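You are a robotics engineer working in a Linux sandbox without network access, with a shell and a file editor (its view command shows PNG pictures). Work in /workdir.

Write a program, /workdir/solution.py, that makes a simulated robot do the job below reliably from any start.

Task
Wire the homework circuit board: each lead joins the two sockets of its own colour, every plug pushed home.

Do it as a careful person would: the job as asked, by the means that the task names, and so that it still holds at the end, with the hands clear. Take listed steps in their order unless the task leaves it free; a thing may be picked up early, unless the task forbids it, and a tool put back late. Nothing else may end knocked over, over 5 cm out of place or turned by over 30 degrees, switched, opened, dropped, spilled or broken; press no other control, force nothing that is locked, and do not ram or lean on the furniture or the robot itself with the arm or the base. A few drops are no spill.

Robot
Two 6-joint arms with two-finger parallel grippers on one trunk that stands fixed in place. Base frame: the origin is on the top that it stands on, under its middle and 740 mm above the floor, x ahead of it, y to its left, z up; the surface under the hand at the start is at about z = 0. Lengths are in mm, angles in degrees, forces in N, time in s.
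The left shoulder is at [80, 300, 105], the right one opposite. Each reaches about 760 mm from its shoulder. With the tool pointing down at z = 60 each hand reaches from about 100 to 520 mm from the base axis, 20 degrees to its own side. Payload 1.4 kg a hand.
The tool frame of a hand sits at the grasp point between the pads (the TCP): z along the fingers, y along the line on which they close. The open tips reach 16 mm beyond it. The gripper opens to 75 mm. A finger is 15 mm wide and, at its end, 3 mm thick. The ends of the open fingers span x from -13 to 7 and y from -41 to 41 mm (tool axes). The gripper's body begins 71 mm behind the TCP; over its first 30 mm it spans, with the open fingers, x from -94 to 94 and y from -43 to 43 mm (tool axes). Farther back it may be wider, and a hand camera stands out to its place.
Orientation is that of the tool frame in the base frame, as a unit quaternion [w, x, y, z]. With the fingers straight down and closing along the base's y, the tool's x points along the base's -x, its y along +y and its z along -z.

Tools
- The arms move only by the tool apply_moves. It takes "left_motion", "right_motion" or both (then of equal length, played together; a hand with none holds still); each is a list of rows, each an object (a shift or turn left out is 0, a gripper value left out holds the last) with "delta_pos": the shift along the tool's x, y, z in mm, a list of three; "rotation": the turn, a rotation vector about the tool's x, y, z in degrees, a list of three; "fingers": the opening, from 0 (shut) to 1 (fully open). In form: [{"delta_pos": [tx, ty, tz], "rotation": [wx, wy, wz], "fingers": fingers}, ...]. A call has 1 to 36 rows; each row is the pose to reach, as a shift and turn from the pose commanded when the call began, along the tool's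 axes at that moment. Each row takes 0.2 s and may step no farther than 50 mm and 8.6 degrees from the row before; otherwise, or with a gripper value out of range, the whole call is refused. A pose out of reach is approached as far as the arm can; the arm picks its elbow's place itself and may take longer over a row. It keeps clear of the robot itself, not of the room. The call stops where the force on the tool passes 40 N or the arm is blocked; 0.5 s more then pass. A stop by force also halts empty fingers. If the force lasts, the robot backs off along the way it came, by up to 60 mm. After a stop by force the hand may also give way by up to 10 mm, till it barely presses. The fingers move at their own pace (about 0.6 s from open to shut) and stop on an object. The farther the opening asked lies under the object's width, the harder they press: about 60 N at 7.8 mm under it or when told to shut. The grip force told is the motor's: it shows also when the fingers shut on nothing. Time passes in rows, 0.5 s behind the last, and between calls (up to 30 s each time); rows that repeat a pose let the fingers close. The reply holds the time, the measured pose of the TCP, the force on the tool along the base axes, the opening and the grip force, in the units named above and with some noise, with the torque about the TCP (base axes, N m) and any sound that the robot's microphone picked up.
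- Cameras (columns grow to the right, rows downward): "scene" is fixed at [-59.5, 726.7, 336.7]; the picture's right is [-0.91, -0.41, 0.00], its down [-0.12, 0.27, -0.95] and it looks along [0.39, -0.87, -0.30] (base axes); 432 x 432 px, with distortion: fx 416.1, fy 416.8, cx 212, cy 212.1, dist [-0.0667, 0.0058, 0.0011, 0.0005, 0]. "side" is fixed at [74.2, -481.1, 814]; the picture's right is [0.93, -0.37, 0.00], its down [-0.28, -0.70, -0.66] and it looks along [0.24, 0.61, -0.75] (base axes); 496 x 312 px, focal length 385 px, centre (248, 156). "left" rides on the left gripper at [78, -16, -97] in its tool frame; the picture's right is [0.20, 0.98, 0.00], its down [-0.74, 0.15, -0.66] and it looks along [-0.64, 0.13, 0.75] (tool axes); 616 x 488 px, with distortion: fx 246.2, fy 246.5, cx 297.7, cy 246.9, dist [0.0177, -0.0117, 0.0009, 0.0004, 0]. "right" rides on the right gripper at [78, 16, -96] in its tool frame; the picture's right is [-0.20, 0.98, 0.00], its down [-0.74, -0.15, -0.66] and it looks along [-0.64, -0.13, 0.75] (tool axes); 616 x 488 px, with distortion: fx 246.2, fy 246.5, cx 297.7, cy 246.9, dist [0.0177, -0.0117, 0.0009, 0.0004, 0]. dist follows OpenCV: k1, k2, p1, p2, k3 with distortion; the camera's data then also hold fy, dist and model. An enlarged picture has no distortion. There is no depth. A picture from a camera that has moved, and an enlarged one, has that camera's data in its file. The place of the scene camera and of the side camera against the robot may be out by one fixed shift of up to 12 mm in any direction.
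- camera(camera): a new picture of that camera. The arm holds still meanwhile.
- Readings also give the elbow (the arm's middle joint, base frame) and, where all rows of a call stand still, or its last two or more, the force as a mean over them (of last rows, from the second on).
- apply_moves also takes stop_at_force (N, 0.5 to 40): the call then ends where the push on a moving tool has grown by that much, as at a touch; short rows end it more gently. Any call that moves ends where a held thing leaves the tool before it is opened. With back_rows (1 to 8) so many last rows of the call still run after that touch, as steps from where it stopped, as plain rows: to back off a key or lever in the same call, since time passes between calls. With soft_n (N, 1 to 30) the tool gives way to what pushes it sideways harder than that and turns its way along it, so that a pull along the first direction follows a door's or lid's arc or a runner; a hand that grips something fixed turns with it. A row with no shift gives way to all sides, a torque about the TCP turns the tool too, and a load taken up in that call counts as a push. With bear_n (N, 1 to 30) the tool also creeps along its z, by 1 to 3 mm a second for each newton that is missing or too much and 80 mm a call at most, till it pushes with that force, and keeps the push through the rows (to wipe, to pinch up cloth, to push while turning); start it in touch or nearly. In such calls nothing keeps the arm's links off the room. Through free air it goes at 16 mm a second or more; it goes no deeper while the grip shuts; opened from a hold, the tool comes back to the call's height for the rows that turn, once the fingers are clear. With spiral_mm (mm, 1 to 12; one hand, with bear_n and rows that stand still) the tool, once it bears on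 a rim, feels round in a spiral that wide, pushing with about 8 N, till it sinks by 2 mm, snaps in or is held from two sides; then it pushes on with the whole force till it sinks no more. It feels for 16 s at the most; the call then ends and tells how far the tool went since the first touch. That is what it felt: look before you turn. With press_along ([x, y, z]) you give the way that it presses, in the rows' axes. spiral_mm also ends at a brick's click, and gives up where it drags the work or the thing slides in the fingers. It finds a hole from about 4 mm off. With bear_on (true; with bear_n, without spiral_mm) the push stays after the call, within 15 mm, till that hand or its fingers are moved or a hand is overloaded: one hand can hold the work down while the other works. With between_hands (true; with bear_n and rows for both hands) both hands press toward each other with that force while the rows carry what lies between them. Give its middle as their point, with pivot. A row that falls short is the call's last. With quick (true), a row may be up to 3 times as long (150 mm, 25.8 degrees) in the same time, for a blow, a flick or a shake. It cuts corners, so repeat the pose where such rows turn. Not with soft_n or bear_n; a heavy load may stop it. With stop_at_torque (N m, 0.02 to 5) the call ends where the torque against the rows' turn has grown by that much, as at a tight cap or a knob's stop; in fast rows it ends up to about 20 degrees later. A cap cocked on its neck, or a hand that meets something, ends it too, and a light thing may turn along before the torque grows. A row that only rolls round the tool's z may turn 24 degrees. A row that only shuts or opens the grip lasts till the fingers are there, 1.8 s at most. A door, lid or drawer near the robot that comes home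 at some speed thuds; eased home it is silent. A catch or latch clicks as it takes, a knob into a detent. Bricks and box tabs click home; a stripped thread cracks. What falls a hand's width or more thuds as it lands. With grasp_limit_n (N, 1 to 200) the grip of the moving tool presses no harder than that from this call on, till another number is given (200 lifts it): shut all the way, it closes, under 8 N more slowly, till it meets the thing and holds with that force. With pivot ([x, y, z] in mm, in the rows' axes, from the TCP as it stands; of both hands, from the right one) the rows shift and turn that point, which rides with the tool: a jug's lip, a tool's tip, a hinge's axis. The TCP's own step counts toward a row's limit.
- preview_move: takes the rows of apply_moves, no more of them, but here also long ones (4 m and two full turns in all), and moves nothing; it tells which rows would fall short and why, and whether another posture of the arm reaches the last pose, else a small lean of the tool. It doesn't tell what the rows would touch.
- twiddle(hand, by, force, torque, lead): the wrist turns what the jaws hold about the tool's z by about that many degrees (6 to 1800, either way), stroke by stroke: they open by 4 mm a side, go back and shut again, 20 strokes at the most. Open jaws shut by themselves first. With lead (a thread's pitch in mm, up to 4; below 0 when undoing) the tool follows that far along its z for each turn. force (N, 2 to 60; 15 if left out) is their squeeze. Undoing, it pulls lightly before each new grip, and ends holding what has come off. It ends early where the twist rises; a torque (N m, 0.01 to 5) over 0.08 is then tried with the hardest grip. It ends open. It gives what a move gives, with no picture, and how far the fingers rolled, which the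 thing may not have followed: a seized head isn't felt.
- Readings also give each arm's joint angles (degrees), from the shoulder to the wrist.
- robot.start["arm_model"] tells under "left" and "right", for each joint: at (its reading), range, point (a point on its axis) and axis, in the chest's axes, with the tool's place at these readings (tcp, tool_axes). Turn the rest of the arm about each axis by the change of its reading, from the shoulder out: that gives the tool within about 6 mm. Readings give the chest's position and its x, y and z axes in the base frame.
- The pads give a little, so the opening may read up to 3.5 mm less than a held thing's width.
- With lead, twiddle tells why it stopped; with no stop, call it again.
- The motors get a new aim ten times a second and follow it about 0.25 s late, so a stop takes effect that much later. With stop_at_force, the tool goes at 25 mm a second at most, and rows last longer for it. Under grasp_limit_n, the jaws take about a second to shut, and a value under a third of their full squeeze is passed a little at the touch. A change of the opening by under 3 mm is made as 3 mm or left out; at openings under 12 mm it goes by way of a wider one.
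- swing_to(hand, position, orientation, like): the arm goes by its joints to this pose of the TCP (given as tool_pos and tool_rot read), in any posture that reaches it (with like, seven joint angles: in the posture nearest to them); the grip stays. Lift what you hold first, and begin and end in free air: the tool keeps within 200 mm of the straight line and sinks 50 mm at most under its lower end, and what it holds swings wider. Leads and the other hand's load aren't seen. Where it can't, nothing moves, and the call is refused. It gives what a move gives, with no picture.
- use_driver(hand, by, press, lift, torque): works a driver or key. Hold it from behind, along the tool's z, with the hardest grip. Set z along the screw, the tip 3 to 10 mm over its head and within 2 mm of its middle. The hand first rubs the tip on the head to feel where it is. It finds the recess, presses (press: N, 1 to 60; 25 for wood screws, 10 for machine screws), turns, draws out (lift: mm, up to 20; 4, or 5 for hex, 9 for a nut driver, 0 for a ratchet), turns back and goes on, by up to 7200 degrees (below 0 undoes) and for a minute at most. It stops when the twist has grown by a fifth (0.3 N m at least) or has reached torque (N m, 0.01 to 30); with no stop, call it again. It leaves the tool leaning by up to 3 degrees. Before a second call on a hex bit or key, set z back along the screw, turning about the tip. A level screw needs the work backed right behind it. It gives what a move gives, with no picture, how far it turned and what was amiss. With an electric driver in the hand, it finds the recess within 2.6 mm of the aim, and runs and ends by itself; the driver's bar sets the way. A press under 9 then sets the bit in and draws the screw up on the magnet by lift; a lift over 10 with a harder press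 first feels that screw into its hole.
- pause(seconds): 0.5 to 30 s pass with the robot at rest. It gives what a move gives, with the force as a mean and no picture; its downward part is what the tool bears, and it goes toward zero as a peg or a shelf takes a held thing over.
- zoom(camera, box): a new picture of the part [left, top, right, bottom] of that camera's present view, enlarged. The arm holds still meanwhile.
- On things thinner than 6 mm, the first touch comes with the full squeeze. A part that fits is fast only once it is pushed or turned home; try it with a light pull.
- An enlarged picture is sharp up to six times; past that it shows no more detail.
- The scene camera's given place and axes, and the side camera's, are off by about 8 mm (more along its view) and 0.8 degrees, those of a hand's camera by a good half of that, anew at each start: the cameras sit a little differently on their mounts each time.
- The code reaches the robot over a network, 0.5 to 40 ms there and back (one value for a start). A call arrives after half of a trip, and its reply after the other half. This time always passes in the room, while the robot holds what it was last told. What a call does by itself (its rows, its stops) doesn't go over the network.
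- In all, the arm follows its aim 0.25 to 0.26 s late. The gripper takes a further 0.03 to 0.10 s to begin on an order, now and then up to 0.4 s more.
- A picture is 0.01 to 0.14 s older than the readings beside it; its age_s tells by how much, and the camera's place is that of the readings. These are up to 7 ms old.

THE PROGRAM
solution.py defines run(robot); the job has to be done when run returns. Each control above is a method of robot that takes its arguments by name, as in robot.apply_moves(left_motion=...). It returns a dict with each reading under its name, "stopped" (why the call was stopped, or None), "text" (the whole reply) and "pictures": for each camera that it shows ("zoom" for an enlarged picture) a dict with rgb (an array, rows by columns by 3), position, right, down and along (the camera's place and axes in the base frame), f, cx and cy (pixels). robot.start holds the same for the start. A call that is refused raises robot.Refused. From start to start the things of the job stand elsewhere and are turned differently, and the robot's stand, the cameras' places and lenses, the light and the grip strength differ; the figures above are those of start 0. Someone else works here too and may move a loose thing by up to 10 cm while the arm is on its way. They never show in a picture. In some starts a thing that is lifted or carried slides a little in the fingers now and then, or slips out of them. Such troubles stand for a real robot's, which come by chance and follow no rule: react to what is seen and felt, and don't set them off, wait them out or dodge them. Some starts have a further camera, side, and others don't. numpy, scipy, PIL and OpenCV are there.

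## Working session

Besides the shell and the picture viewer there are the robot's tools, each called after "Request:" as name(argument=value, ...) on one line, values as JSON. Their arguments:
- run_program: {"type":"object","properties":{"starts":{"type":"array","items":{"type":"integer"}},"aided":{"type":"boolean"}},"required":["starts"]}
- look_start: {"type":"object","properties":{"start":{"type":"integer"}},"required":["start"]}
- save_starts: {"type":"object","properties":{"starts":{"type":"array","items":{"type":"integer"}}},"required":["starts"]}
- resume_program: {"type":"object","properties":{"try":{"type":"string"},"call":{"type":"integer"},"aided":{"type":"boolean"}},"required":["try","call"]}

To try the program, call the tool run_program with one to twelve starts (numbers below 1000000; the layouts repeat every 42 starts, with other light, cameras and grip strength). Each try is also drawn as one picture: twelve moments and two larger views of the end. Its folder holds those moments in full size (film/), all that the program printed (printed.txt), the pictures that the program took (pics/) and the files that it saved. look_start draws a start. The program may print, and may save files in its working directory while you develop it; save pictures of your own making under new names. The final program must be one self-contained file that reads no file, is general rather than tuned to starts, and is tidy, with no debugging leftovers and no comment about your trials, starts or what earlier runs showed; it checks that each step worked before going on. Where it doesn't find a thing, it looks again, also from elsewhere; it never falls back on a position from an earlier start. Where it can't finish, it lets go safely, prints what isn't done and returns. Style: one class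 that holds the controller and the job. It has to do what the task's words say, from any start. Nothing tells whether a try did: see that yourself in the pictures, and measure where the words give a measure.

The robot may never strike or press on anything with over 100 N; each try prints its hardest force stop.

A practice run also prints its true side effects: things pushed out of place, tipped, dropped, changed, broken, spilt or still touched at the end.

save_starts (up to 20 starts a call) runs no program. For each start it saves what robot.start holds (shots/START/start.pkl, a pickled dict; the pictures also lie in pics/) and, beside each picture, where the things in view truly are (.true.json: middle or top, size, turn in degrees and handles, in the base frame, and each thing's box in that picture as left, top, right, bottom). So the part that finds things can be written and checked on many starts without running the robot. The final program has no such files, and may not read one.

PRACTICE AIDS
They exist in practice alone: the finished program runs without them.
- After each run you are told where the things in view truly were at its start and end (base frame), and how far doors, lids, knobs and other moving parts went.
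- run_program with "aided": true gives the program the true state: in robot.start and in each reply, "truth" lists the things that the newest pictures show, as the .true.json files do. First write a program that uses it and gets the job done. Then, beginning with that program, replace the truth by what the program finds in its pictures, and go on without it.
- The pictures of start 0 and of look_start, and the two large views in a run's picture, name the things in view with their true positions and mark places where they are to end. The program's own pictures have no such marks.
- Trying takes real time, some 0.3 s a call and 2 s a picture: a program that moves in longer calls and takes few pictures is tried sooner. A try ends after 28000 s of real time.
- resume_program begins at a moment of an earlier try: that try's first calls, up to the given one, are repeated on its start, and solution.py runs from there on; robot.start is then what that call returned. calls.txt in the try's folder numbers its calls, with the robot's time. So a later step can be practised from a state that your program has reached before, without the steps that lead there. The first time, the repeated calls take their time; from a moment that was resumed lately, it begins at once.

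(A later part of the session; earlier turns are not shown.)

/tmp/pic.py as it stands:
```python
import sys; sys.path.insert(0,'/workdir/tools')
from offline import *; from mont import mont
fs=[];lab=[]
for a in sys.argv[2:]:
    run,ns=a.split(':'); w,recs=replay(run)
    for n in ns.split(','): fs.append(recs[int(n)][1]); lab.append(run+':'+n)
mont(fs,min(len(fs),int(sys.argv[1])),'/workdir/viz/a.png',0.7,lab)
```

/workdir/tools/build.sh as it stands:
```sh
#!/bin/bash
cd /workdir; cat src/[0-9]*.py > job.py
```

```bash
cd /workdir && cp runs/job_062.py solution.py; grep -v -E "glide|held change" runs/069_start169/trace.txt | cut -c1-150 | head -90
```

```text
[467 674s] STEP seated [1, 3, 5, 6, 7]
[477 684s]   socket moved [-0.1 -0.7  0.5] vs filtered [-0.1 -0.1  0.5] lean [ 0.  -0.1]
[479 686s]   socket moved [-0.2  0.2  0.1] vs filtered [-0.  -0.   0.1] lean [ 0.  -0.1]
[481 687s]   socket moved [-0.1 -0.1 -0. ] vs filtered [-0. -0. -0.] lean [ 0.  -0.1]
[484 690s]   shut 12.0/5 11.2/20 True
[489 697s]   socket moved [-0.2 -0.3  0.1] vs filtered [ 0.  -0.   0.1] lean [ 0.  -0.2]
[493 700s]   touch right off [0.7 3.  4.9] F [-1.4, -0.2, -0.3]
[496 705s]   holding [  24.4 -152.9   28. ] F [2.0, 0.3, 27.9] turn [-1.4 -0.7 -0. ] 
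[496 705s]     tip pull_ [11.7 -0.5  0.6] axis [-0.2  0.3] F [ 0. -0. -0.] lag 2
[497 705s]     reply None {'heard': 'pop'}
[497 710s]     tip pull_ [-1.  -2.6 -1.4] axis [-1.3 -2.4] F [1. 1. 4.] lag 54
[499 711s]   socket moved [-0.3 -1.2  0.1] vs filtered [-0.  -0.1  0.1] lean [-0.  -0.2]
[499 711s]     tip pull_ [-31.5  -0.2  -5.4] axis [-0.2 -0.8] F [ 3. -1. -0.] lag 4
[499 711s]    PULLED True
[508 725s]   socket moved [-0.6  0.9  0.3] vs filtered [-0.2  0.1  0.3] lean [-0.  -0.2]
[508 725s]   push 5 roll -15.0 holder [  20. -154.   36.] hd 90 tilt 60 force 32 cost 2.3
[510 730s]   socket moved [-0.2  0.   0.3] vs filtered [-0.1 -0.   0.3] lean [-0.  -0.2]
[514 734s]   touch right off [1.7 2.5 4.8] F [-1.4, -0.9, -0.8]
[517 738s]   holding [  27.7 -155.7   27.9] F [3.4, 2.2, 28.3] turn [-1.3 -1.1 -0.7] 
[520 741s]   socket moved [ 0.1 -1.1  0.2] vs filtered [ 0.  -0.1  0.2] lean [-0.  -0.1]
[523 743s]   socket moved [ 0.2  0.5 -0.1] vs filtered [ 0.   0.  -0.1] lean [ 0.  -0.1]
[525 745s]   socket moved [2.3 1.6 0.8] vs filtered [0.1 0.1 0.8] lean [0. 0.]
[525 745s]     tip touch [-1.1 -0.5  3.8] axis [-0.4 -0.3] F [-6.  1. -4.] lag 26
[526 750s]     tip feel_ [ 5.  -0.3  0.6] axis [0.2 1. ] F [-4. -0. -2.] lag 22
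[527 755s]     tip push_ [14.2  0.5  0.5] axis [-0.2  0.1] F [-12.   3.   3.] lag 68
[528 755s]     reply None {'heard': 'snap'}
[528 759s]     tip push_ [16.   0.9  1.3] axis [ 0.2 -0.2] F [-12.   1.   2.] lag 96
[531 766s]     tip push_ [11.2 -0.9 -0.6] axis [-1. -1.] F [-0. -0.  1.] lag 1
[531 766s]    pushed True snap True at 14 N grip 56.8
[543 783s] CHECK 5 gap 3.0 fit 206 rim 17 true gap 3.1 board [427.5 126.1] -14.0
[547 786s] CHECK 5 gap 2.8 fit 195 rim 10 true gap 3.1 board [427.5 126.1] -14.0
[551 788s] CHECK 5 gap 2.8 fit 208 rim 16 true gap 3.1 board [427.5 126.1] -14.0
[551 788s] STEP seated [1, 3, 5, 6, 7]
[554 793s]   socket moved [ 0.6 -0.3  0.2] vs filtered [ 0.  -0.   0.2] lean [ 0.  -0.1]
[556 794s]   socket moved [ 0.3 -0.   0.3] vs filtered [ 0.  -0.   0.3] lean [-0.  -0.1]
[558 795s]   socket moved [-0.6 -0.3  0. ] vs filtered [-0. -0.  0.] lean [ 0.  -0.2]
[561 799s]   shut 11.8/9 11.2/23 True
[566 806s]   socket moved [-0.3 -0.4  0.2] vs filtered [-0.  -0.   0.2] lean [ 0.  -0.2]
[570 809s]   touch right off [1.  0.5 4.8] F [-1.4, -0.1, -0.8]
[573 814s]   holding [  25.1 -156.8   28.1] F [2.9, 0.6, 29.1] turn [-0.4 -0.3 -0.3] 
[573 814s]     tip push_ [11.6 -0.2  1.2] axis [-0.2 -0.1] F [ 0. -1.  0.] lag 1
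[574 819s]     tip push_ [15.4  1.6  2.1] axis [0.2 0.2] F [-11.   2.   1.] lag 67
[575 823s]     tip push_ [16.4  1.8  2.8] axis [0.6 0.3] F [-13.  -0.   2.] lag 95
[576 828s]     tip push_ [17.2  2.1  3.4] axis [0.5 0.9] F [-15.   0.   1.] lag 109
[577 832s]     tip push_ [17.6  2.5  3.7] axis [0.4 0.6] F [-18.   2.   0.] lag 123
[578 836s]     tip push_ [18.5  2.3  3.7] axis [0.9 0.1] F [-17.   1.   3.] lag 137
[579 840s]     tip push_ [19.1  2.6  4.1] axis [1.1 0.7] F [-21.   1.   2.] lag 152
[580 844s]     tip push_ [21.4  2.9  4.5] axis [1.  1.2] F [-18.  -0.   2.] lag 165
[581 848s]     tip push_ [21.4  2.9  4.3] axis [0.9 1.2] F [-22.  -1.   1.] lag 166
[585 852s]   socket moved [-0.4 -1.3 -0.2] vs filtered [ 0.  -0.1 -0.2] lean [-0.  -0.2]
[585 852s]     tip push_ [15.1 -0.2  1.1] axis [0.  0.2] F [-3.  1.  1.] lag 2
[585 852s]    pushed True snap False at 23 N grip 56.6
[597 869s] CHECK 5 gap -0.5 fit 216 rim 20 true gap -0.1 board [427.5 126.1] -14.0
[597 869s] STEP seated [1, 3, 5, 6, 7]
[604 875s] survey left [197. 272. 147.] yellow(170,275,89|1.12)
[605 875s]   inspect yellow [170. 275.] -> [170.4 275.3   6.1] 89 score 1.23 sup 1.00 true [168.9 275.    6. ] 89 tilt 90
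[606 875s]   preview left [170. 270.  17.] 12 False
[607 875s]   preview left [170. 278.  16.] 14 False
[608 875s]   preview left [170. 285.  17.] 14 False
[609 875s]   preview right [170. 264.  17.] 11 True
[609 875s] PLAN yellow [170. 275.] right flip 0.0 skew 0.0 roll 0.0 tilt 35.0 ahead 11.2 open 25.0 cost 5.1 land (array([314., 149.,  17.]), 6)
[615 890s]   inspect yellow [170. 275.] -> [171.3 281.6   6.8] 90 score 1.09 sup 1.00 true [168.9 275.    6. ] 89 tilt 90
[617 891s]   low look [169.4 276.3   9.2] 89 edge 0.63
[620 894s]   touch right off [-0.   0.7  0.6] F [3.7, 9.1, 0.9]
[622 897s]   shut 11.5/9 11.2/23 True
[625 900s]   picked w 11.0 56.9 held [-1.7  0.  14.4]
[633 909s]   touch right off [-1.  -1.2  1.7] F [0.1, -1.8, -0.2]
[635 911s] STEP seated [1, 3, 5, 6, 7]
[649 926s] survey left [323. 153. 150.] yellow(326,154,13|1.25)
[650 926s]   inspect yellow [326. 154.] -> [326.8 154.    6.1] 13 score 1.26 sup 1.00 true [325.1 153.1   6. ] 13 tilt 90
[650 926s] PLAN yellow [327. 154.] left flip 0.0 skew 0.0 roll 0.0 tilt 35.0 ahead 11.2 open 25.0 cost 0.0 land None
[652 931s]   inspect yellow [327. 154.] -> [326.6 153.5   6.2] 13 score 1.20 sup 1.00 true [325.1 153.1   6. ] 13 tilt 90
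[654 932s]   low look [324.8 153.6   6.5] 14 edge 0.68
[657 935s]   touch left off [-0.3  0.5  0.2] F [0.0, 0.2, 1.4]
[659 938s]   shut 11.5/8 11.2/24 True
[662 941s]   picked w 11.0 57.2 held [-3.  -0.  15.1]
[668 946s]   socket moved [-0.6  0.4 -1.2] vs filtered [ 0.3 -0.  -1.2] lean [-0.1 -0.1]
[668 946s]   push 0 roll 0.0 holder [ 36. -79.  36.] hd 0 tilt 36 force 32 cost 3.0
[671 952s]   socket moved [ 0.3 -0.  -1.2] vs filtered [ 0.4 -0.1 -1.2] lean [-0.1 -0.1]
[675 956s]   touch right off [ 0.6 -1.3  5.8] F [-2.3, -2.5, -0.9]
[678 960s]   holding [ 33.  -88.6  27.4] F [-2.7, -3.0, 26.3] turn [-1.5  1.8 -0.9] 
[681 963s]   socket moved [ 1.8  0.2 -0.8] vs filtered [ 0.3  0.  -0.8] lean [-0.  -0.2]
[684 965s]   socket moved [ 0.1  0.1 -0.9] vs filtered [ 0.2 -0.  -0.9] lean [-0.  -0.3]
[686 967s]   socket moved [ 0.6 -1.4 -0.4] vs filtered [ 0.  -0.1 -0.4] lean [ 0. -0.]
[686 967s]     tip touch [-2.9  2.2  3.7] axis [ 0.1 -1.1] F [-5. -1. -0.] lag 28
[687 972s]     tip feel_ [ 5.1 -0.4  0.8] axis [-0.1  0.2] F [-2.  0. -1.] lag 25
[688 972s]     reply None {'heard': 'snap'}
[688 977s]     tip push_ [16.2 -0.4  1.5] axis [-0.   0.2] F [-10.  -1.  -0.] lag 67
[690 983s]     tip push_ [15.2 -0.   0.2] axis [ 0.2 -0.6] F [ 2.  1. -1.] lag 3
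[690 983s]    pushed True snap True at 10 N grip 56.8
```

```bash
cd /workdir && python /tmp/pic.py 3 069_start169:499,507,508,519,520,522,543,551,597
```

```text
(no output)
```

View /workdir/viz/a.png

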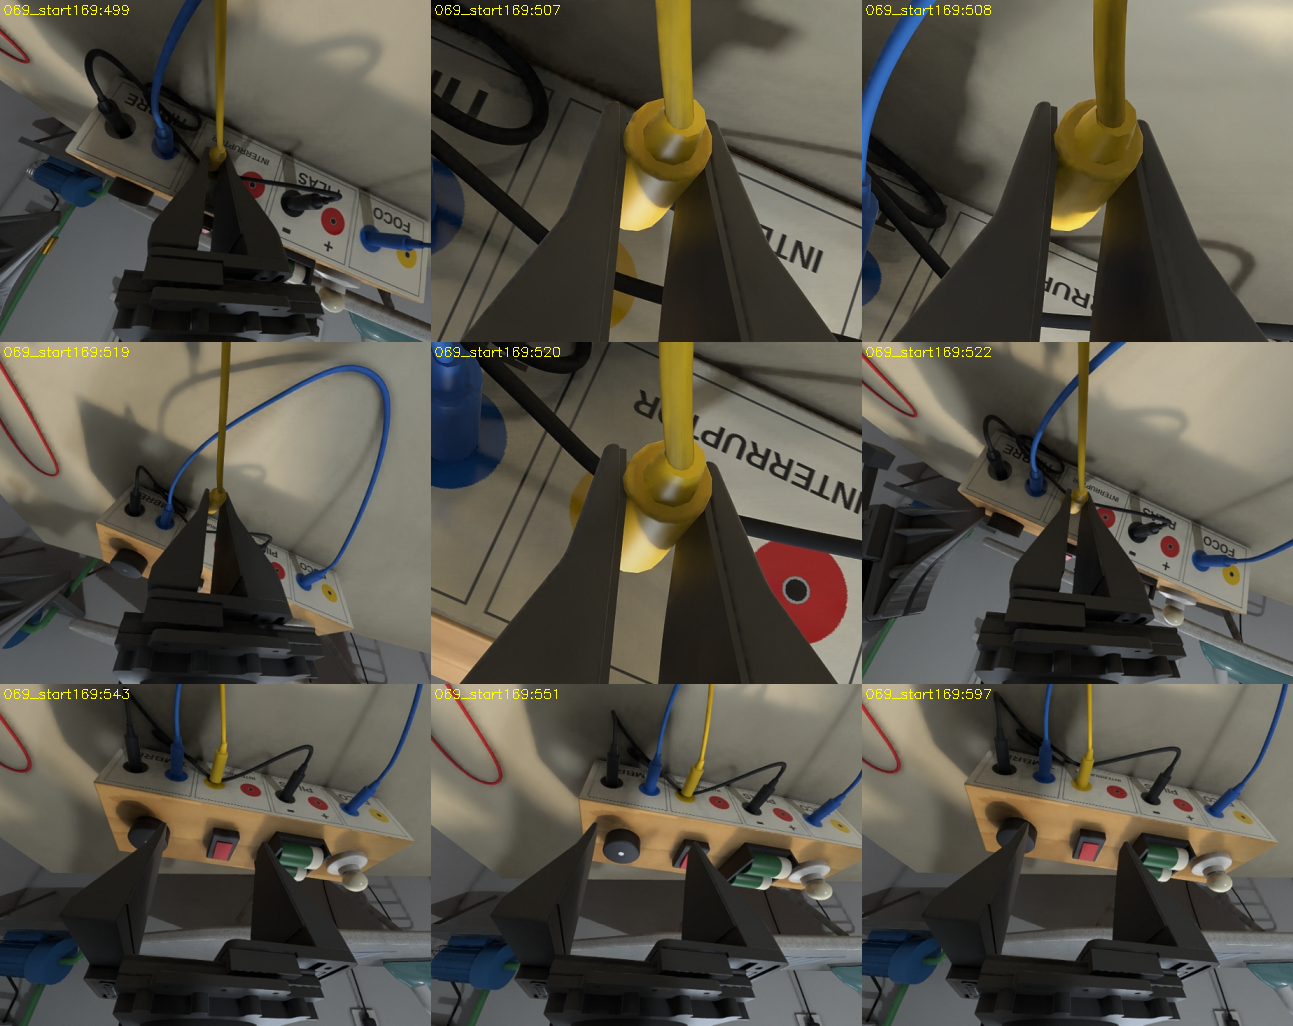

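```bash
cd /workdir && bash tools/build.sh && awk 'length>120' job.py | wc -l; python -m pyflakes job.py 2>/dev/null; diff runs/job_066.py job.py | grep '^>' | cut -c3- | head -150; cp job.py solution.py; cp job.py runs/job_070.py
```

```text
0
    RADIUS, PIN_RADIUS, FRONT, REAR, TIP = 6.0, 2.0, 14.0, -14.0, 30.0
    APPROACH = (22.0, 20.0)              # a pin comes from so far before and above its socket, over any cord there
        return SimpleNamespace(colour=colour, centre=centre, axis=self.unit(axis * (1, 1, 0)), view=view,
                               support=found.mean(), score=self.plug_score(view, colour, centre, axis),
    def prop(self, plug):
        """How much higher than a flat one a sloping barrel lies."""
        return max(self.PIN_RADIUS - self.TIP * plug.axis[2] - self.RADIUS, 0.0)

        """Finds a loose plug again near where it was seen, by its edges, which show in the hand's shadow too."""
        centre, axis = np.r_[plug.centre[:2], self.RADIUS + self.prop(plug)], plug.axis
            swings = (-swing, 0, swing)
            x, y, rise, yaw, dip = self.combinations(span, span, rises, swings, swings if self.prop(plug) else 0)
            centres = centre + np.stack([x, y, 0 * x], -1) + np.outer(rise, sight)
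            axes = self.turn(np.outer(yaw, self.UP) + np.outer(dip, np.cross(self.UP, axis))) @ axis
            centre, axis = centres[scores.argmax()], axes[scores.argmax()]
        return SimpleNamespace(colour=plug.colour, centre=centre, axis=axis)
    def overlook(self, point, height=150.0, whim=0.0, way=(0.0, 0.0, 0.0)):
        """Gives a view that looks steeply down on a point, best toward a way. Whim varies the camera's stand."""
                 + whim * self.dice.random(len(tilt)) - ahead * (self.towards(heading) @ way) / 20)
    def measure_slope(self, plug):
        """Looks at a plug from its other side too, and gives it its slope if its cord holds it up on its pin."""
        side, sight = np.cross(self.UP, plug.axis), self.unit(plug.view.origin - plug.centre)
        view = self.overlook(plug.centre, way=side * np.sign(side @ sight))
        again = view and self.inspect(self.close_look(view.hand, plug.centre, 55.0), plug)
        if not again:
            return
        axis = np.cross(*(self.unit(np.cross(seen.axis, seen.view.origin - seen.centre)) for seen in (plug, again)))
        spread, axis = np.linalg.norm(axis), self.unit(axis) * np.sign(axis @ plug.axis)
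        if spread > 0.3 and axis[2] < -0.35:
            plug.axis = axis
            plug.centre = plug.centre + self.prop(plug) * sight / sight[2]

    def grasp(hand, colour, centre, axis, source=None):
        """A plug in a hand's tool frame, how it was taken, the edges seen of it since and the socket it is in."""
                               index=None, source=source)
            poses = [self.socket_pose(grip, self.socket(index) + rise * self.UP, gap, roll)
                     for gap, rise in ((self.FRONT - self.TIP, 0.0), self.APPROACH, (25.0, 0.0))]
        """The ways in which a hand can take a loose plug, the best first. Odd ones are askew, or lean far."""
        lean = tilt - np.degrees(np.arcsin(plug.axis[2]))
        direct = (flip == 0) & (lean + 1.5 * offset >= 30) & (lean < 46) & (not odd)
                 + np.where(direct, np.abs(lean - self.PUSH_TILT) / 15, np.abs(tilt) / 40)
            if best and self.strikes[colour] % 5 < 2:
        """Takes a loose plug between the fingertips and lifts it."""
        hand, plug, prop = grip.hand, grip.plug, self.prop(grip.plug)
        seen = (None if prop else self.inspect(view, plug)) or self.retrace(view, plug, 18)
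        self.move(hand, *pose(plug.centre, 18.0 + prop), opening=grip.opening)
        centre, sight, table = plug.centre, plug.centre - view.origin, plug.centre[2] - self.RADIUS - prop
            centre = plug.centre + 0.7 * (table + self.RADIUS + prop - plug.centre[2]) * sight / sight[2]
        if prop:
            self.move(hand, *pose(centre, table + prop), stride=8.0)
            pos, rot = self.pose(hand)
        axis = self.unit(plug.axis @ rot * (1, 0, 1))
        self.held = self.grasp(hand, plug.colour, (centre - pos) @ rot * (1, 0, 1), axis, grip)
        close = grip.source and np.linalg.norm((pos - grip.source.pose[0])[:2]) < 65
    def tug(self, pieces, point):
        """Draws a lead away from a point by one of these pieces of its cord. Gives whether a hand can reach one."""
        grips = [grip for piece in pieces for hand in self.HANDS
            return False
        hand, piece, (pos, rot) = grip.hand, grip.plug, grip.pose
        self.held = self.grasp(hand, piece.colour, (piece.centre - pos) @ rot, piece.axis @ rot, grip)
        if not self.CORD_WIDTH - 1.2 < self.width(hand) < self.CORD_WIDTH + 2.2:
            raise self.Trouble(f"the fingers did not close on the {piece.colour} cord")
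        return True

    def draw_out(self, colour, plugs):
        """Draws a plug that cannot be taken into the open by its cord. One that was not found may lie on the board."""
        tails = [SimpleNamespace(colour=colour, centre=plug.centre - 30 * plug.axis, axis=plug.axis, view=plug.view)
                 for plug in plugs[:1] if self.dice.random() < 0.7]
        point = plugs[0].centre if plugs else self.socket(self.free_sockets(colour)[0])
        if not (self.tug(tails, point) or self.tug(self.find_cord(colour, point)[:48:4], point)):
            raise self.Trouble(f"no hand can take the {colour} cord")
                      for gap, rise, dip in ((70, 22, 30), (55, 22, 30), (45, 20, 35), (45, 20, 20), (30, 20, 0))]
        for gap, rise, touch in ((*self.APPROACH, False), (13.0, 6.0, True), (13.0, 11.0, True)):
            if self.push_home(push, hole) or not self.pull_out(push, hole):
    def pull_out(self, push, hole, forces=()):
        """Draws the held plug out of its socket, if need be with these forces. Gives whether it came out."""
        grip = self.held
        place = hole + self.panel()[1] @ self.offset(grip, hole)
        for force in forces:
            if self.offset(grip, hole)[0] > 3.0:
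                self.wobble(push, place, -force)
        self.draw_back(push, hole)
        self.check_held()
        self.relax(grip.hand)
        if self.offset(grip, self.locate_socket(grip.hand, push.index)[0])[0] <= 0:
            self.seated.discard(push.index)
            grip.index = None
        return grip.index is None

        plugs, strikes = self.find_plugs(colour), self.strikes[colour]
        for plug in plugs if strikes else []:
            self.measure_slope(plug)
        grip = plugs and strikes % 5 < 4 and self.plan(list(filter(self.urgent, plugs)) or plugs)
            if strikes and self.free_sockets(colour):
                self.draw_out(colour, plugs)
        else:
            self.insert()

    def insert(self):
        """Puts the held plug into a free socket of its colour."""
            self.free_board()
    def reseat(self, index, afresh):
        """Takes hold of a plug that stands off its socket, and pushes it home or puts it in afresh."""
        if not self.hold_board(push):
            raise self.Trouble("the board cannot be held")
        if afresh and self.pull_out(push, socket, self.PUSH_FORCES[:-2]):
            self.insert()
        else:
            self.push_home(push, self.locate_socket(hand, index)[0] if afresh else socket)
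            self.leave_socket()
        if choosy and held.source and self.snagged(held.hand):
        if proud and self.repeats[proud[0]] < 5:
            # Where pressing does not help, a cord may be caught behind the barrel.
            self.reseat(proud[0], afresh=self.repeats[proud[0]] % 2 == 0)
```

Request:
run_program(starts=[210,211,212,213,214,215,216,217,218,219,220,221])

```text
start 210: the program ran to its end; ended at 931 s after 645 calls; force stops 0; side effects: none; picture: runs/070_start210/film.png
truly, at the start (base frame, mm): yellow test lead middle [212.0, 104.0, 6.0]; yellow banana plug middle [201.0, 231.0, 6.0], turned -1.0 degrees; yellow banana plug middle [242.0, 230.0, 6.0], turned -1.0 degrees; blue test lead middle [286.0, 86.0, 4.0]; blue banana plug middle [271.0, 212.0, 6.0], turned 0.0 degrees; blue banana plug middle [312.0, 212.0, 6.0], turned 0.0 degrees; red test lead middle [391.0, -26.0, 4.0]; red banana plug middle [300.0, -99.0, 6.0], turned 122.0 degrees; red banana plug middle [279.0, -64.0, 6.0], turned 122.0 degrees; black test lead middle [352.0, 93.0, 4.0]; black banana plug middle [346.0, 212.0, 6.0], turned -3.0 degrees; black banana plug middle [386.0, 210.0, 6.0], turned -3.0 degrees; homework circuit board middle [520.0, 115.0, 62.0], turned -82.0 degrees; yellow fish t-shirt middle [476.0, 628.0, 32.0], its own corners (two of the hem, then the upper outer ends) [[458.0, 619.0, 21.0], [479.0, 613.0, 1.0], [495.0, 688.0, 1.0], [500.0, 523.0, 8.0]], the middle of its top edge [538.0, 624.0, 1.0], 19% lying open
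truly, at the end (base frame, mm): yellow test lead middle [340.0, 124.0, 28.0]; yellow banana plug middle [440.0, 248.0, 45.0], turned -81.0 degrees; yellow banana plug middle [470.0, 45.0, 45.0], turned -81.0 degrees; blue test lead middle [347.0, 86.0, 26.0]; blue banana plug middle [446.0, 207.0, 45.0], turned -80.0 degrees; blue banana plug middle [476.0, 5.0, 45.0], turned -81.0 degrees; red test lead middle [377.0, 95.0, 27.0]; red banana plug middle [452.0, 167.0, 45.0], turned -81.0 degrees; red banana plug middle [464.0, 86.0, 45.0], turned -82.0 degrees; black test lead middle [360.0, 36.0, 20.0]; black banana plug middle [458.0, 126.0, 45.0], turned -80.0 degrees; black banana plug middle [481.0, -36.0, 45.0], turned -81.0 degrees; yellow fish t-shirt middle [476.0, 628.0, 32.0], its own corners (two of the hem, then the upper outer ends) [[458.0, 619.0, 21.0], [479.0, 613.0, 1.0], [495.0, 688.0, 1.0], [500.0, 523.0, 8.0]], the middle of its top edge [538.0, 624.0, 1.0], 19% lying open; homework circuit board middle [520.0, 115.0, 62.0], turned -82.0 degrees

start 211: the program ran to its end; ended at 1023 s after 736 calls; force stops 0; side effects: none; picture: runs/070_start211/film.png
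truly, at the start (base frame, mm): yellow test lead middle [205.0, 155.0, 5.0]; yellow banana plug middle [165.0, 278.0, 6.0], turned 7.0 degrees; yellow banana plug middle [206.0, 283.0, 6.0], turned 7.0 degrees; blue test lead middle [272.0, 171.0, 5.0]; blue banana plug middle [264.0, 296.0, 6.0], turned -3.0 degrees; blue banana plug middle [305.0, 294.0, 6.0], turned -2.0 degrees; red test lead middle [332.0, -189.0, 5.0]; red banana plug middle [216.0, -208.0, 6.0], turned 90.0 degrees; red banana plug middle [216.0, -168.0, 6.0], turned 90.0 degrees; black test lead middle [257.0, 97.0, 5.0]; black banana plug middle [291.0, 211.0, 6.0], turned -22.0 degrees; black banana plug middle [328.0, 195.0, 6.0], turned -22.0 degrees; homework circuit board middle [466.0, 117.0, 62.0], turned -107.0 degrees; yellow fish t-shirt middle [426.0, 628.0, 32.0], its own corners (two of the hem, then the upper outer ends) [[408.0, 619.0, 21.0], [429.0, 613.0, 1.0], [445.0, 688.0, 1.0], [450.0, 523.0, 8.0]], the middle of its top edge [488.0, 624.0, 1.0], 19% lying open
truly, at the end (base frame, mm): yellow test lead middle [306.0, 199.0, 27.0]; yellow banana plug middle [450.0, 272.0, 45.0], turned -106.0 degrees; yellow banana plug middle [391.0, 75.0, 45.0], turned -106.0 degrees; blue test lead middle [349.0, 114.0, 26.0]; blue banana plug middle [438.0, 232.0, 45.0], turned -105.0 degrees; blue banana plug middle [379.0, 36.0, 45.0], turned -107.0 degrees; red test lead middle [355.0, 158.0, 32.0]; red banana plug middle [426.0, 193.0, 45.0], turned -107.0 degrees; red banana plug middle [403.0, 114.0, 45.0], turned -107.0 degrees; black test lead middle [353.0, 71.0, 15.0]; black banana plug middle [414.0, 154.0, 45.0], turned -106.0 degrees; black banana plug middle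 [367.0, -3.0, 45.0], turned -107.0 degrees; yellow fish t-shirt middle [426.0, 628.0, 32.0], its own corners (two of the hem, then the upper outer ends) [[408.0, 619.0, 21.0], [429.0, 613.0, 1.0], [445.0, 688.0, 1.0], [450.0, 523.0, 8.0]], the middle of its top edge [488.0, 624.0, 1.0], 19% lying open; homework circuit board middle [466.0, 117.0, 62.0], turned -107.0 degrees
the fingers did not close on the black plug
the blue plug cannot be pushed in as it is held

start 212: the program ran to its end; ended at 970 s after 692 calls; force stops 0; side effects: none; picture: runs/070_start212/film.png
truly, at the start (base frame, mm): yellow test lead middle [167.0, 85.0, 6.0]; yellow banana plug middle [153.0, 212.0, 6.0], turned 0.0 degrees; yellow banana plug middle [193.0, 212.0, 6.0], turned 0.0 degrees; blue test lead middle [237.0, 86.0, 4.0]; blue banana plug middle [221.0, 212.0, 6.0], turned 0.0 degrees; blue banana plug middle [263.0, 212.0, 6.0], turned 0.0 degrees; red test lead middle [252.0, -237.0, 5.0]; red banana plug middle [155.0, -170.0, 6.0], turned 66.0 degrees; black test lead middle [286.0, 155.0, 7.0]; black banana plug middle [303.0, 273.0, 6.0], turned -15.0 degrees; black banana plug middle [342.0, 262.0, 6.0], turned -15.0 degrees; homework circuit board middle [448.0, 159.0, 62.0], turned -84.0 degrees; yellow fish t-shirt middle [426.0, 628.0, 32.0], its own corners (two of the hem, then the upper outer ends) [[408.0, 619.0, 21.0], [429.0, 613.0, 1.0], [445.0, 688.0, 1.0], [450.0, 523.0, 8.0]], the middle of its top edge [488.0, 624.0, 1.0], 19% lying open
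truly, at the end (base frame, mm): yellow test lead middle [269.0, 175.0, 28.0]; yellow banana plug middle [374.0, 296.0, 45.0], turned -84.0 degrees; yellow banana plug middle [394.0, 92.0, 45.0], turned -84.0 degrees; blue test lead middle [276.0, 146.0, 25.0]; blue banana plug middle [378.0, 255.0, 45.0], turned 95.0 degrees; blue banana plug middle [398.0, 51.0, 45.0], turned -85.0 degrees; red test lead middle [279.0, 161.0, 23.0]; red banana plug middle [390.0, 133.0, 45.0], turned 96.0 degrees; red banana plug middle [382.0, 215.0, 45.0], turned -85.0 degrees; black test lead middle [302.0, 81.0, 24.0]; black banana plug middle [402.0, 11.0, 45.0], turned -84.0 degrees; black banana plug middle [386.0, 174.0, 45.0], turned -83.0 degrees; homework circuit board middle [448.0, 159.0, 62.0], turned -84.0 degrees

start 213: the program ran to its end; ended at 1139 s after 792 calls; force stops 0; side effects: none; picture: runs/070_start213/film.png
truly, at the start (base frame, mm): yellow test lead middle [226.0, 56.0, 5.0]; yellow banana plug middle [201.0, 182.0, 6.0], turned 2.0 degrees; yellow banana plug middle [243.0, 184.0, 6.0], turned 2.0 degrees; blue test lead middle [272.0, 121.0, 5.0]; blue banana plug middle [290.0, 248.0, 6.0], turned -19.0 degrees; blue banana plug middle [327.0, 235.0, 6.0], turned -19.0 degrees; red test lead middle [381.0, -256.0, 5.0]; red banana plug middle [264.0, -263.0, 6.0], turned 84.0 degrees; red banana plug middle [269.0, -223.0, 6.0], turned 84.0 degrees; black test lead middle [354.0, 41.0, 3.0]; black banana plug middle [331.0, 158.0, 6.0], turned 4.0 degrees; black banana plug middle [372.0, 161.0, 6.0], turned 4.0 degrees; homework circuit board middle [476.0, 68.0, 62.0], turned -96.0 degrees; yellow fish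 t-shirt middle [476.0, 578.0, 32.0], its own corners (two of the hem, then the upper outer ends) [[458.0, 569.0, 21.0], [479.0, 563.0, 1.0], [495.0, 638.0, 1.0], [500.0, 473.0, 8.0]], the middle of its top edge [538.0, 574.0, 1.0], 19% lying open
truly, at the end (base frame, mm): yellow test lead middle [320.0, 125.0, 25.0]; yellow banana plug middle [449.0, 217.0, 45.0], turned -98.0 degrees; yellow banana plug middle [418.0, 15.0, 45.0], turned -99.0 degrees; blue test lead middle [339.0, 83.0, 25.0]; blue banana plug middle [442.0, 177.0, 45.0], turned 81.0 degrees; blue banana plug middle [411.0, -26.0, 45.0], turned 81.0 degrees; red test lead middle [402.0, 86.0, 50.0]; red banana plug middle [424.0, 55.0, 45.0], turned -97.0 degrees; red banana plug middle [436.0, 137.0, 45.0], turned -99.0 degrees; black test lead middle [310.0, 19.0, 21.0]; black banana plug middle [430.0, 96.0, 45.0], turned -98.0 degrees; black banana plug middle [405.0, -66.0, 45.0], turned -98.0 degrees; yellow fish t-shirt middle [476.0, 578.0, 32.0], its own corners (two of the hem, then the upper outer ends) [[458.0, 569.0, 21.0], [479.0, 563.0, 1.0], [495.0, 638.0, 1.0], [500.0, 473.0, 8.0]], the middle of its top edge [538.0, 574.0, 1.0], 19% lying open; homework circuit board middle [486.0, 67.0, 62.0], turned -99.0 degrees
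the black plug cannot be pushed in as it is held

start 214: the program ran to its end; ended at 1160 s after 852 calls; force stops 0; side effects: none; picture: runs/070_start214/film.png
truly, at the start (base frame, mm): yellow test lead middle [217.0, 159.0, 7.0]; yellow banana plug middle [159.0, 274.0, 6.0], turned 18.0 degrees; yellow banana plug middle [198.0, 286.0, 6.0], turned 18.0 degrees; blue test lead middle [247.0, 80.0, 6.0]; blue banana plug middle [214.0, 204.0, 6.0], turned 4.0 degrees; blue banana plug middle [255.0, 207.0, 6.0], turned 4.0 degrees; red test lead middle [290.0, -210.0, 5.0]; red banana plug middle [174.0, -197.0, 6.0], turned 74.0 degrees; red banana plug middle [185.0, -158.0, 6.0], turned 74.0 degrees; black test lead middle [285.0, 81.0, 3.0]; black banana plug middle [295.0, 201.0, 6.0], turned -13.0 degrees; black banana plug middle [334.0, 191.0, 6.0], turned -13.0 degrees; homework circuit board middle [446.0, 170.0, 62.0], turned -79.0 degrees; yellow fish t-shirt middle [426.0, 628.0, 32.0], its own corners (two of the hem, then the upper outer ends) [[408.0, 619.0, 21.0], [429.0, 613.0, 1.0], [445.0, 688.0, 1.0], [450.0, 523.0, 8.0]], the middle of its top edge [488.0, 624.0, 1.0], 19% lying open
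truly, at the end (base frame, mm): yellow test lead middle [319.0, 172.0, 35.0]; yellow banana plug middle [399.0, 98.0, 45.0], turned -79.0 degrees; yellow banana plug middle [360.0, 299.0, 45.0], turned 101.0 degrees; blue test lead middle [299.0, 138.0, 23.0]; blue banana plug middle [406.0, 58.0, 45.0], turned -79.0 degrees; blue banana plug middle [368.0, 259.0, 45.0], turned 57.0 degrees; red test lead middle [287.0, 166.0, 25.0]; red banana plug middle [391.0, 138.0, 45.0], turned -79.0 degrees; red banana plug middle [376.0, 219.0, 45.0], turned 101.0 degrees; black test lead middle [310.0, 76.0, 27.0]; black banana plug middle [414.0, 18.0, 45.0], turned -78.0 degrees; black banana plug middle [383.0, 178.0, 45.0], turned 96.0 degrees; yellow fish t-shirt middle [426.0, 628.0, 32.0], its own corners (two of the hem, then the upper outer ends) [[408.0, 619.0, 21.0], [429.0, 613.0, 1.0], [445.0, 688.0, 1.0], [450.0, 523.0, 8.0]], the middle of its top edge [488.0, 624.0, 1.0], 19% lying open; homework circuit board middle [446.0, 170.0, 62.0], turned -79.0 degrees
the fingers did not close on the yellow plug
no free way for the right hand to [442.  88. 147.]
no free way for the right hand to [442.  88. 147.]

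start 215: the program ran to its end; ended at 932 s after 667 calls; force stops 0; side effects: none; picture: runs/070_start215/film.png
truly, at the start (base frame, mm): yellow test lead middle [169.0, 85.0, 5.0]; yellow banana plug middle [153.0, 212.0, 6.0], turned 0.0 degrees; yellow banana plug middle [195.0, 212.0, 6.0], turned 0.0 degrees; blue test lead middle [236.0, 169.0, 7.0]; blue banana plug middle [255.0, 295.0, 6.0], turned -16.0 degrees; blue banana plug middle [294.0, 283.0, 6.0], turned -16.0 degrees; red test lead middle [262.0, -170.0, 5.0]; red banana plug middle [145.0, -180.0, 6.0], turned 86.0 degrees; red banana plug middle [148.0, -140.0, 6.0], turned 86.0 degrees; black test lead middle [333.0, 65.0, 3.0]; black banana plug middle [291.0, 177.0, 6.0], turned 14.0 degrees; black banana plug middle [332.0, 187.0, 6.0], turned 14.0 degrees; homework circuit board middle [449.0, 154.0, 62.0], turned -90.0 degrees; yellow fish t-shirt middle [426.0, 628.0, 32.0], its own corners (two of the hem, then the upper outer ends) [[408.0, 619.0, 21.0], [429.0, 613.0, 1.0], [445.0, 688.0, 1.0], [450.0, 523.0, 8.0]], the middle of its top edge [488.0, 624.0, 1.0], 19% lying open
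truly, at the end (base frame, mm): yellow test lead middle [274.0, 192.0, 28.0]; yellow banana plug middle [391.0, 297.0, 45.0], turned -90.0 degrees; yellow banana plug middle [390.0, 92.0, 45.0], turned -90.0 degrees; blue test lead middle [296.0, 148.0, 27.0]; blue banana plug middle [390.0, 51.0, 45.0], turned -90.0 degrees; blue banana plug middle [391.0, 256.0, 45.0], turned -89.0 degrees; red test lead middle [282.0, 186.0, 24.0]; red banana plug middle [391.0, 215.0, 45.0], turned -90.0 degrees; red banana plug middle [390.0, 133.0, 45.0], turned 90.0 degrees; black test lead middle [279.0, 100.0, 24.0]; black banana plug middle [390.0, 174.0, 45.0], turned -90.0 degrees; black banana plug middle [390.0, 10.0, 45.0], turned -89.0 degrees; yellow fish t-shirt middle [426.0, 628.0, 32.0], its own corners (two of the hem, then the upper outer ends) [[408.0, 619.0, 21.0], [429.0, 613.0, 1.0], [445.0, 688.0, 1.0], [450.0, 523.0, 8.0]], the middle of its top edge [488.0, 624.0, 1.0], 19% lying open; homework circuit board middle [450.0, 154.0, 62.0], turned -90.0 degrees

start 216: the program ran to its end; ended at 1109 s after 793 calls; force stops 0; side effects: none; picture: runs/070_start216/film.png
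truly, at the start (base frame, mm): yellow test lead middle [170.0, 65.0, 6.0]; yellow banana plug middle [147.0, 191.0, 6.0], turned 4.0 degrees; yellow banana plug middle [187.0, 193.0, 6.0], turned 3.0 degrees; blue test lead middle [237.0, 36.0, 5.0]; blue banana plug middle [221.0, 162.0, 6.0], turned 0.0 degrees; blue banana plug middle [261.0, 162.0, 6.0], turned 0.0 degrees; red test lead middle [320.0, -223.0, 5.0]; red banana plug middle [209.0, -263.0, 6.0], turned 101.0 degrees; red banana plug middle [202.0, -223.0, 6.0], turned 100.0 degrees; black test lead middle [318.0, 58.0, 3.0]; black banana plug middle [295.0, 175.0, 6.0], turned 4.0 degrees; black banana plug middle [336.0, 178.0, 6.0], turned 4.0 degrees; homework circuit board middle [438.0, 116.0, 62.0], turned -98.0 degrees; yellow fish t-shirt middle [426.0, 578.0, 32.0], its own corners (two of the hem, then the upper outer ends) [[408.0, 569.0, 21.0], [429.0, 563.0, 1.0], [445.0, 638.0, 1.0], [450.0, 473.0, 8.0]], the middle of its top edge [488.0, 574.0, 1.0], 19% lying open
truly, at the end (base frame, mm): yellow test lead middle [271.0, 177.0, 27.0]; yellow banana plug middle [402.0, 267.0, 45.0], turned -98.0 degrees; yellow banana plug middle [372.0, 64.0, 45.0], turned -97.0 degrees; blue test lead middle [304.0, 128.0, 45.0]; blue banana plug middle [396.0, 226.0, 45.0], turned -98.0 degrees; blue banana plug middle [366.0, 23.0, 45.0], turned -89.0 degrees; red test lead middle [359.0, 143.0, 69.0]; red banana plug middle [377.0, 105.0, 45.0], turned 81.0 degrees; red banana plug middle [390.0, 185.0, 45.0], turned -98.0 degrees; black test lead middle [268.0, 68.0, 35.0]; black banana plug middle [384.0, 145.0, 45.0], turned -98.0 degrees; black banana plug middle [360.0, -17.0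, 45.0], turned -99.0 degrees; yellow fish t-shirt middle [426.0, 578.0, 32.0], its own corners (two of the hem, then the upper outer ends) [[408.0, 569.0, 21.0], [429.0, 563.0, 1.0], [445.0, 638.0, 1.0], [450.0, 473.0, 8.0]], the middle of its top edge [488.0, 574.0, 1.0], 19% lying open; homework circuit board middle [441.0, 116.0, 62.0], turned -99.0 degrees

start 217: the program ran to its end; ended at 949 s after 677 calls; force stops 0; side effects: none; picture: runs/070_start217/film.png
truly, at the start (base frame, mm): yellow test lead middle [175.0, 85.0, 5.0]; yellow banana plug middle [153.0, 212.0, 6.0], turned 0.0 degrees; yellow banana plug middle [195.0, 212.0, 6.0], turned 0.0 degrees; blue test lead middle [250.0, 86.0, 4.0]; blue banana plug middle [223.0, 212.0, 6.0], turned 0.0 degrees; blue banana plug middle [264.0, 212.0, 6.0], turned 2.0 degrees; red test lead middle [254.0, -242.0, 5.0]; red banana plug middle [145.0, -199.0, 6.0], turned 59.0 degrees; red banana plug middle [166.0, -164.0, 6.0], turned 59.0 degrees; black test lead middle [293.0, 116.0, 4.0]; black banana plug middle [303.0, 236.0, 6.0], turned -14.0 degrees; black banana plug middle [342.0, 226.0, 6.0], turned -13.0 degrees; homework circuit board middle [458.0, 98.0, 62.0], turned -97.0 degrees; yellow fish t-shirt middle [426.0, 628.0, 32.0], its own corners (two of the hem, then the upper outer ends) [[408.0, 619.0, 21.0], [429.0, 613.0, 1.0], [445.0, 688.0, 1.0], [450.0, 523.0, 8.0]], the middle of its top edge [488.0, 624.0, 1.0], 19% lying open
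truly, at the end (base frame, mm): yellow test lead middle [287.0, 152.0, 26.0]; yellow banana plug middle [415.0, 247.0, 45.0], turned -96.0 degrees; yellow banana plug middle [391.0, 43.0, 45.0], turned -95.0 degrees; blue test lead middle [314.0, 81.0, 22.0]; blue banana plug middle [410.0, 206.0, 45.0], turned 81.0 degrees; blue banana plug middle [387.0, 3.0, 45.0], turned -99.0 degrees; red test lead middle [293.0, 136.0, 23.0]; red banana plug middle [396.0, 84.0, 45.0], turned 84.0 degrees; red banana plug middle [406.0, 166.0, 45.0], turned -97.0 degrees; black test lead middle [301.0, 50.0, 26.0]; black banana plug middle [382.0, -38.0, 45.0], turned -96.0 degrees; black banana plug middle [401.0, 125.0, 45.0], turned -96.0 degrees; yellow fish t-shirt middle [426.0, 628.0, 32.0], its own corners (two of the hem, then the upper outer ends) [[408.0, 619.0, 21.0], [429.0, 613.0, 1.0], [445.0, 688.0, 1.0], [450.0, 523.0, 8.0]], the middle of its top edge [488.0, 624.0, 1.0], 19% lying open; homework circuit board middle [458.0, 98.0, 62.0], turned -97.0 degrees

start 218: the program ran to its end; ended at 1116 s after 767 calls; force stops 0; side effects: none; picture: runs/070_start218/film.png
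truly, at the start (base frame, mm): yellow test lead middle [159.0, 102.0, 6.0]; yellow banana plug middle [152.0, 230.0, 6.0], turned -3.0 degrees; yellow banana plug middle [192.0, 227.0, 6.0], turned -3.0 degrees; blue test lead middle [299.0, 167.0, 3.0]; blue banana plug middle [253.0, 286.0, 6.0], turned 12.0 degrees; blue banana plug middle [292.0, 294.0, 6.0], turned 12.0 degrees; red test lead middle [314.0, -188.0, 5.0]; red banana plug middle [197.0, -182.0, 6.0], turned 78.0 degrees; red banana plug middle [205.0, -142.0, 6.0], turned 78.0 degrees; black test lead middle [305.0, 63.0, 4.0]; black banana plug middle [302.0, 181.0, 6.0], turned -2.0 degrees; black banana plug middle [343.0, 179.0, 6.0], turned -1.0 degrees; homework circuit board middle [438.0, 159.0, 62.0], turned -86.0 degrees; yellow fish t-shirt middle [426.0, 628.0, 32.0], its own corners (two of the hem, then the upper outer ends) [[408.0, 619.0, 21.0], [429.0, 613.0, 1.0], [445.0, 688.0, 1.0], [450.0, 523.0, 8.0]], the middle of its top edge [488.0, 624.0, 1.0], 19% lying open
truly, at the end (base frame, mm): yellow test lead middle [261.0, 186.0, 28.0]; yellow banana plug middle [372.0, 299.0, 45.0], turned -87.0 degrees; yellow banana plug middle [383.0, 95.0, 45.0], turned -87.0 degrees; blue test lead middle [299.0, 138.0, 24.0]; blue banana plug middle [385.0, 54.0, 45.0], turned 92.0 degrees; blue banana plug middle [374.0, 258.0, 45.0], turned 92.0 degrees; red test lead middle [295.0, 171.0, 35.0]; red banana plug middle [376.0, 218.0, 45.0], turned -87.0 degrees; red banana plug middle [381.0, 136.0, 45.0], turned -87.0 degrees; black test lead middle [272.0, 83.0, 24.0]; black banana plug middle [379.0, 177.0, 45.0], turned -86.0 degrees; black banana plug middle [387.0, 13.0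, 45.0], turned -87.0 degrees; yellow fish t-shirt middle [426.0, 628.0, 32.0], its own corners (two of the hem, then the upper outer ends) [[408.0, 619.0, 21.0], [429.0, 613.0, 1.0], [445.0, 688.0, 1.0], [450.0, 523.0, 8.0]], the middle of its top edge [488.0, 624.0, 1.0], 19% lying open; homework circuit board middle [440.0, 159.0, 62.0], turned -87.0 degrees
the fingers did not close on the black plug
the blue plug cannot be pushed in as it is held

start 219: the program ran to its end; ended at 1165 s after 849 calls; force stops 0; side effects: none; picture: runs/070_start219/film.png
truly, at the start (base frame, mm): yellow test lead middle [199.0, 162.0, 6.0]; yellow banana plug middle [203.0, 291.0, 6.0], turned -10.0 degrees; yellow banana plug middle [244.0, 283.0, 6.0], turned -11.0 degrees; blue test lead middle [297.0, 74.0, 5.0]; blue banana plug middle [270.0, 193.0, 6.0], turned 4.0 degrees; blue banana plug middle [301.0, 206.0, 6.0], turned 3.0 degrees; red test lead middle [355.0, -208.0, 5.0]; red banana plug middle [238.0, -201.0, 6.0], turned 77.0 degrees; red banana plug middle [248.0, -162.0, 6.0], turned 77.0 degrees; black test lead middle [322.0, 148.0, 3.0]; black banana plug middle [336.0, 267.0, 6.0], turned -16.0 degrees; black banana plug middle [375.0, 256.0, 6.0], turned -16.0 degrees; homework circuit board middle [461.0, 110.0, 62.0], turned -90.0 degrees; yellow fish t-shirt middle [476.0, 628.0, 32.0], its own corners (two of the hem, then the upper outer ends) [[458.0, 619.0, 21.0], [479.0, 613.0, 1.0], [495.0, 688.0, 1.0], [500.0, 523.0, 8.0]], the middle of its top edge [538.0, 624.0, 1.0], 19% lying open
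truly, at the end (base frame, mm): yellow test lead middle [284.0, 146.0, 28.0]; yellow banana plug middle [400.0, 253.0, 45.0], turned -89.0 degrees; yellow banana plug middle [401.0, 48.0, 45.0], turned -89.0 degrees; blue test lead middle [348.0, 89.0, 31.0]; blue banana plug middle [400.0, 212.0, 45.0], turned -72.0 degrees; blue banana plug middle [402.0, 7.0, 45.0], turned 91.0 degrees; red test lead middle [330.0, 126.0, 36.0]; red banana plug middle [400.0, 171.0, 45.0], turned -90.0 degrees; red banana plug middle [401.0, 89.0, 45.0], turned -90.0 degrees; black test lead middle [367.0, 34.0, 17.0]; black banana plug middle [401.0, 130.0, 45.0], turned -89.0 degrees; black banana plug middle [402.0, -34.0, 45.0], turned -89.0 degrees; yellow fish t-shirt middle [476.0, 628.0, 32.0], its own corners (two of the hem, then the upper outer ends) [[458.0, 619.0, 21.0], [479.0, 613.0, 1.0], [495.0, 688.0, 1.0], [500.0, 523.0, 8.0]], the middle of its top edge [538.0, 624.0, 1.0], 19% lying open; homework circuit board middle [461.0, 110.0, 62.0], turned -90.0 degrees
the right hand was stopped in row 4 (right hand): the held thing left the tool; the commanded pose is now the measured one
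the fingers did not close on the blue plug

start 220: the program ran to its end; ended at 1056 s after 737 calls; force stops 0; side effects: none; picture: runs/070_start220/film.png
truly, at the start (base frame, mm): yellow test lead middle [129.0, 57.0, 6.0]; yellow banana plug middle [100.0, 181.0, 6.0], turned 6.0 degrees; yellow banana plug middle [140.0, 186.0, 6.0], turned 6.0 degrees; blue test lead middle [187.0, 36.0, 5.0]; blue banana plug middle [171.0, 162.0, 6.0], turned 0.0 degrees; blue banana plug middle [213.0, 162.0, 6.0], turned 0.0 degrees; red test lead middle [290.0, -165.0, 4.0]; red banana plug middle [176.0, -189.0, 6.0], turned 94.0 degrees; red banana plug middle [174.0, -148.0, 6.0], turned 94.0 degrees; black test lead middle [252.0, 48.0, 4.0]; black banana plug middle [240.0, 167.0, 6.0], turned 0.0 degrees; black banana plug middle [281.0, 166.0, 6.0], turned 0.0 degrees; homework circuit board middle [383.0, 44.0, 62.0], turned -82.0 degrees; yellow fish t-shirt middle [376.0, 578.0, 32.0], its own corners (two of the hem, then the upper outer ends) [[358.0, 569.0, 21.0], [379.0, 563.0, 1.0], [395.0, 638.0, 1.0], [400.0, 473.0, 8.0]], the middle of its top edge [438.0, 574.0, 1.0], 19% lying open
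truly, at the end (base frame, mm): yellow test lead middle [203.0, 55.0, 27.0]; yellow banana plug middle [304.0, 177.0, 45.0], turned -81.0 degrees; yellow banana plug middle [333.0, -26.0, 45.0], turned -81.0 degrees; blue test lead middle [246.0, 10.0, 26.0]; blue banana plug middle [310.0, 137.0, 45.0], turned -81.0 degrees; blue banana plug middle [338.0, -66.0, 45.0], turned -80.0 degrees; red test lead middle [293.0, 45.0, 48.0]; red banana plug middle [327.0, 15.0, 45.0], turned -81.0 degrees; red banana plug middle [315.0, 96.0, 45.0], turned -82.0 degrees; black test lead middle [222.0, -39.0, 21.0]; black banana plug middle [321.0, 55.0, 45.0], turned -81.0 degrees; black banana plug middle [344.0, -107.0, 45.0], turned -81.0 degrees; yellow fish t-shirt middle [376.0, 578.0, 32.0], its own corners (two of the hem, then the upper outer ends) [[358.0, 569.0, 21.0], [379.0, 563.0, 1.0], [395.0, 638.0, 1.0], [400.0, 473.0, 8.0]], the middle of its top edge [438.0, 574.0, 1.0], 19% lying open; homework circuit board middle [383.0, 44.0, 62.0], turned -82.0 degrees

start 221: the program ran to its end; ended at 979 s after 665 calls; force stops 0; side effects: none; picture: runs/070_start221/film.png
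truly, at the start (base frame, mm): yellow test lead middle [234.0, 111.0, 5.0]; yellow banana plug middle [214.0, 238.0, 6.0], turned 2.0 degrees; yellow banana plug middle [255.0, 239.0, 6.0], turned 1.0 degrees; blue test lead middle [286.0, 29.0, 5.0]; blue banana plug middle [269.0, 156.0, 6.0], turned -1.0 degrees; blue banana plug middle [309.0, 155.0, 6.0], turned -1.0 degrees; red test lead middle [308.0, -183.0, 5.0]; red banana plug middle [210.0, -247.0, 6.0], turned 114.0 degrees; red banana plug middle [194.0, -210.0, 6.0], turned 114.0 degrees; black test lead middle [369.0, 36.0, 3.0]; black banana plug middle [346.0, 153.0, 6.0], turned 4.0 degrees; black banana plug middle [387.0, 156.0, 6.0], turned 4.0 degrees; homework circuit board middle [517.0, 69.0, 62.0], turned -90.0 degrees; yellow fish t-shirt middle [476.0, 578.0, 32.0], its own corners (two of the hem, then the upper outer ends) [[458.0, 569.0, 21.0], [479.0, 563.0, 1.0], [495.0, 638.0, 1.0], [500.0, 473.0, 8.0]], the middle of its top edge [538.0, 574.0, 1.0], 19% lying open
truly, at the end (base frame, mm): yellow test lead middle [366.0, 130.0, 26.0]; yellow banana plug middle [459.0, 8.0, 45.0], turned -90.0 degrees; yellow banana plug middle [461.0, 213.0, 45.0], turned -91.0 degrees; blue test lead middle [381.0, 40.0, 33.0]; blue banana plug middle [458.0, -33.0, 45.0], turned -91.0 degrees; blue banana plug middle [461.0, 172.0, 45.0], turned 75.0 degrees; red test lead middle [352.0, 95.0, 22.0]; red banana plug middle [459.0, 49.0, 45.0], turned 89.0 degrees; red banana plug middle [460.0, 131.0, 45.0], turned -91.0 degrees; black test lead middle [375.0, 2.0, 17.0]; black banana plug middle [460.0, 90.0, 45.0], turned -90.0 degrees; black banana plug middle [458.0, -74.0, 45.0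], turned 88.0 degrees; yellow fish t-shirt middle [476.0, 578.0, 32.0], its own corners (two of the hem, then the upper outer ends) [[458.0, 569.0, 21.0], [479.0, 563.0, 1.0], [495.0, 638.0, 1.0], [500.0, 473.0, 8.0]], the middle of its top edge [538.0, 574.0, 1.0], 19% lying open; homework circuit board middle [519.0, 69.0, 62.0], turned -91.0 degrees
```

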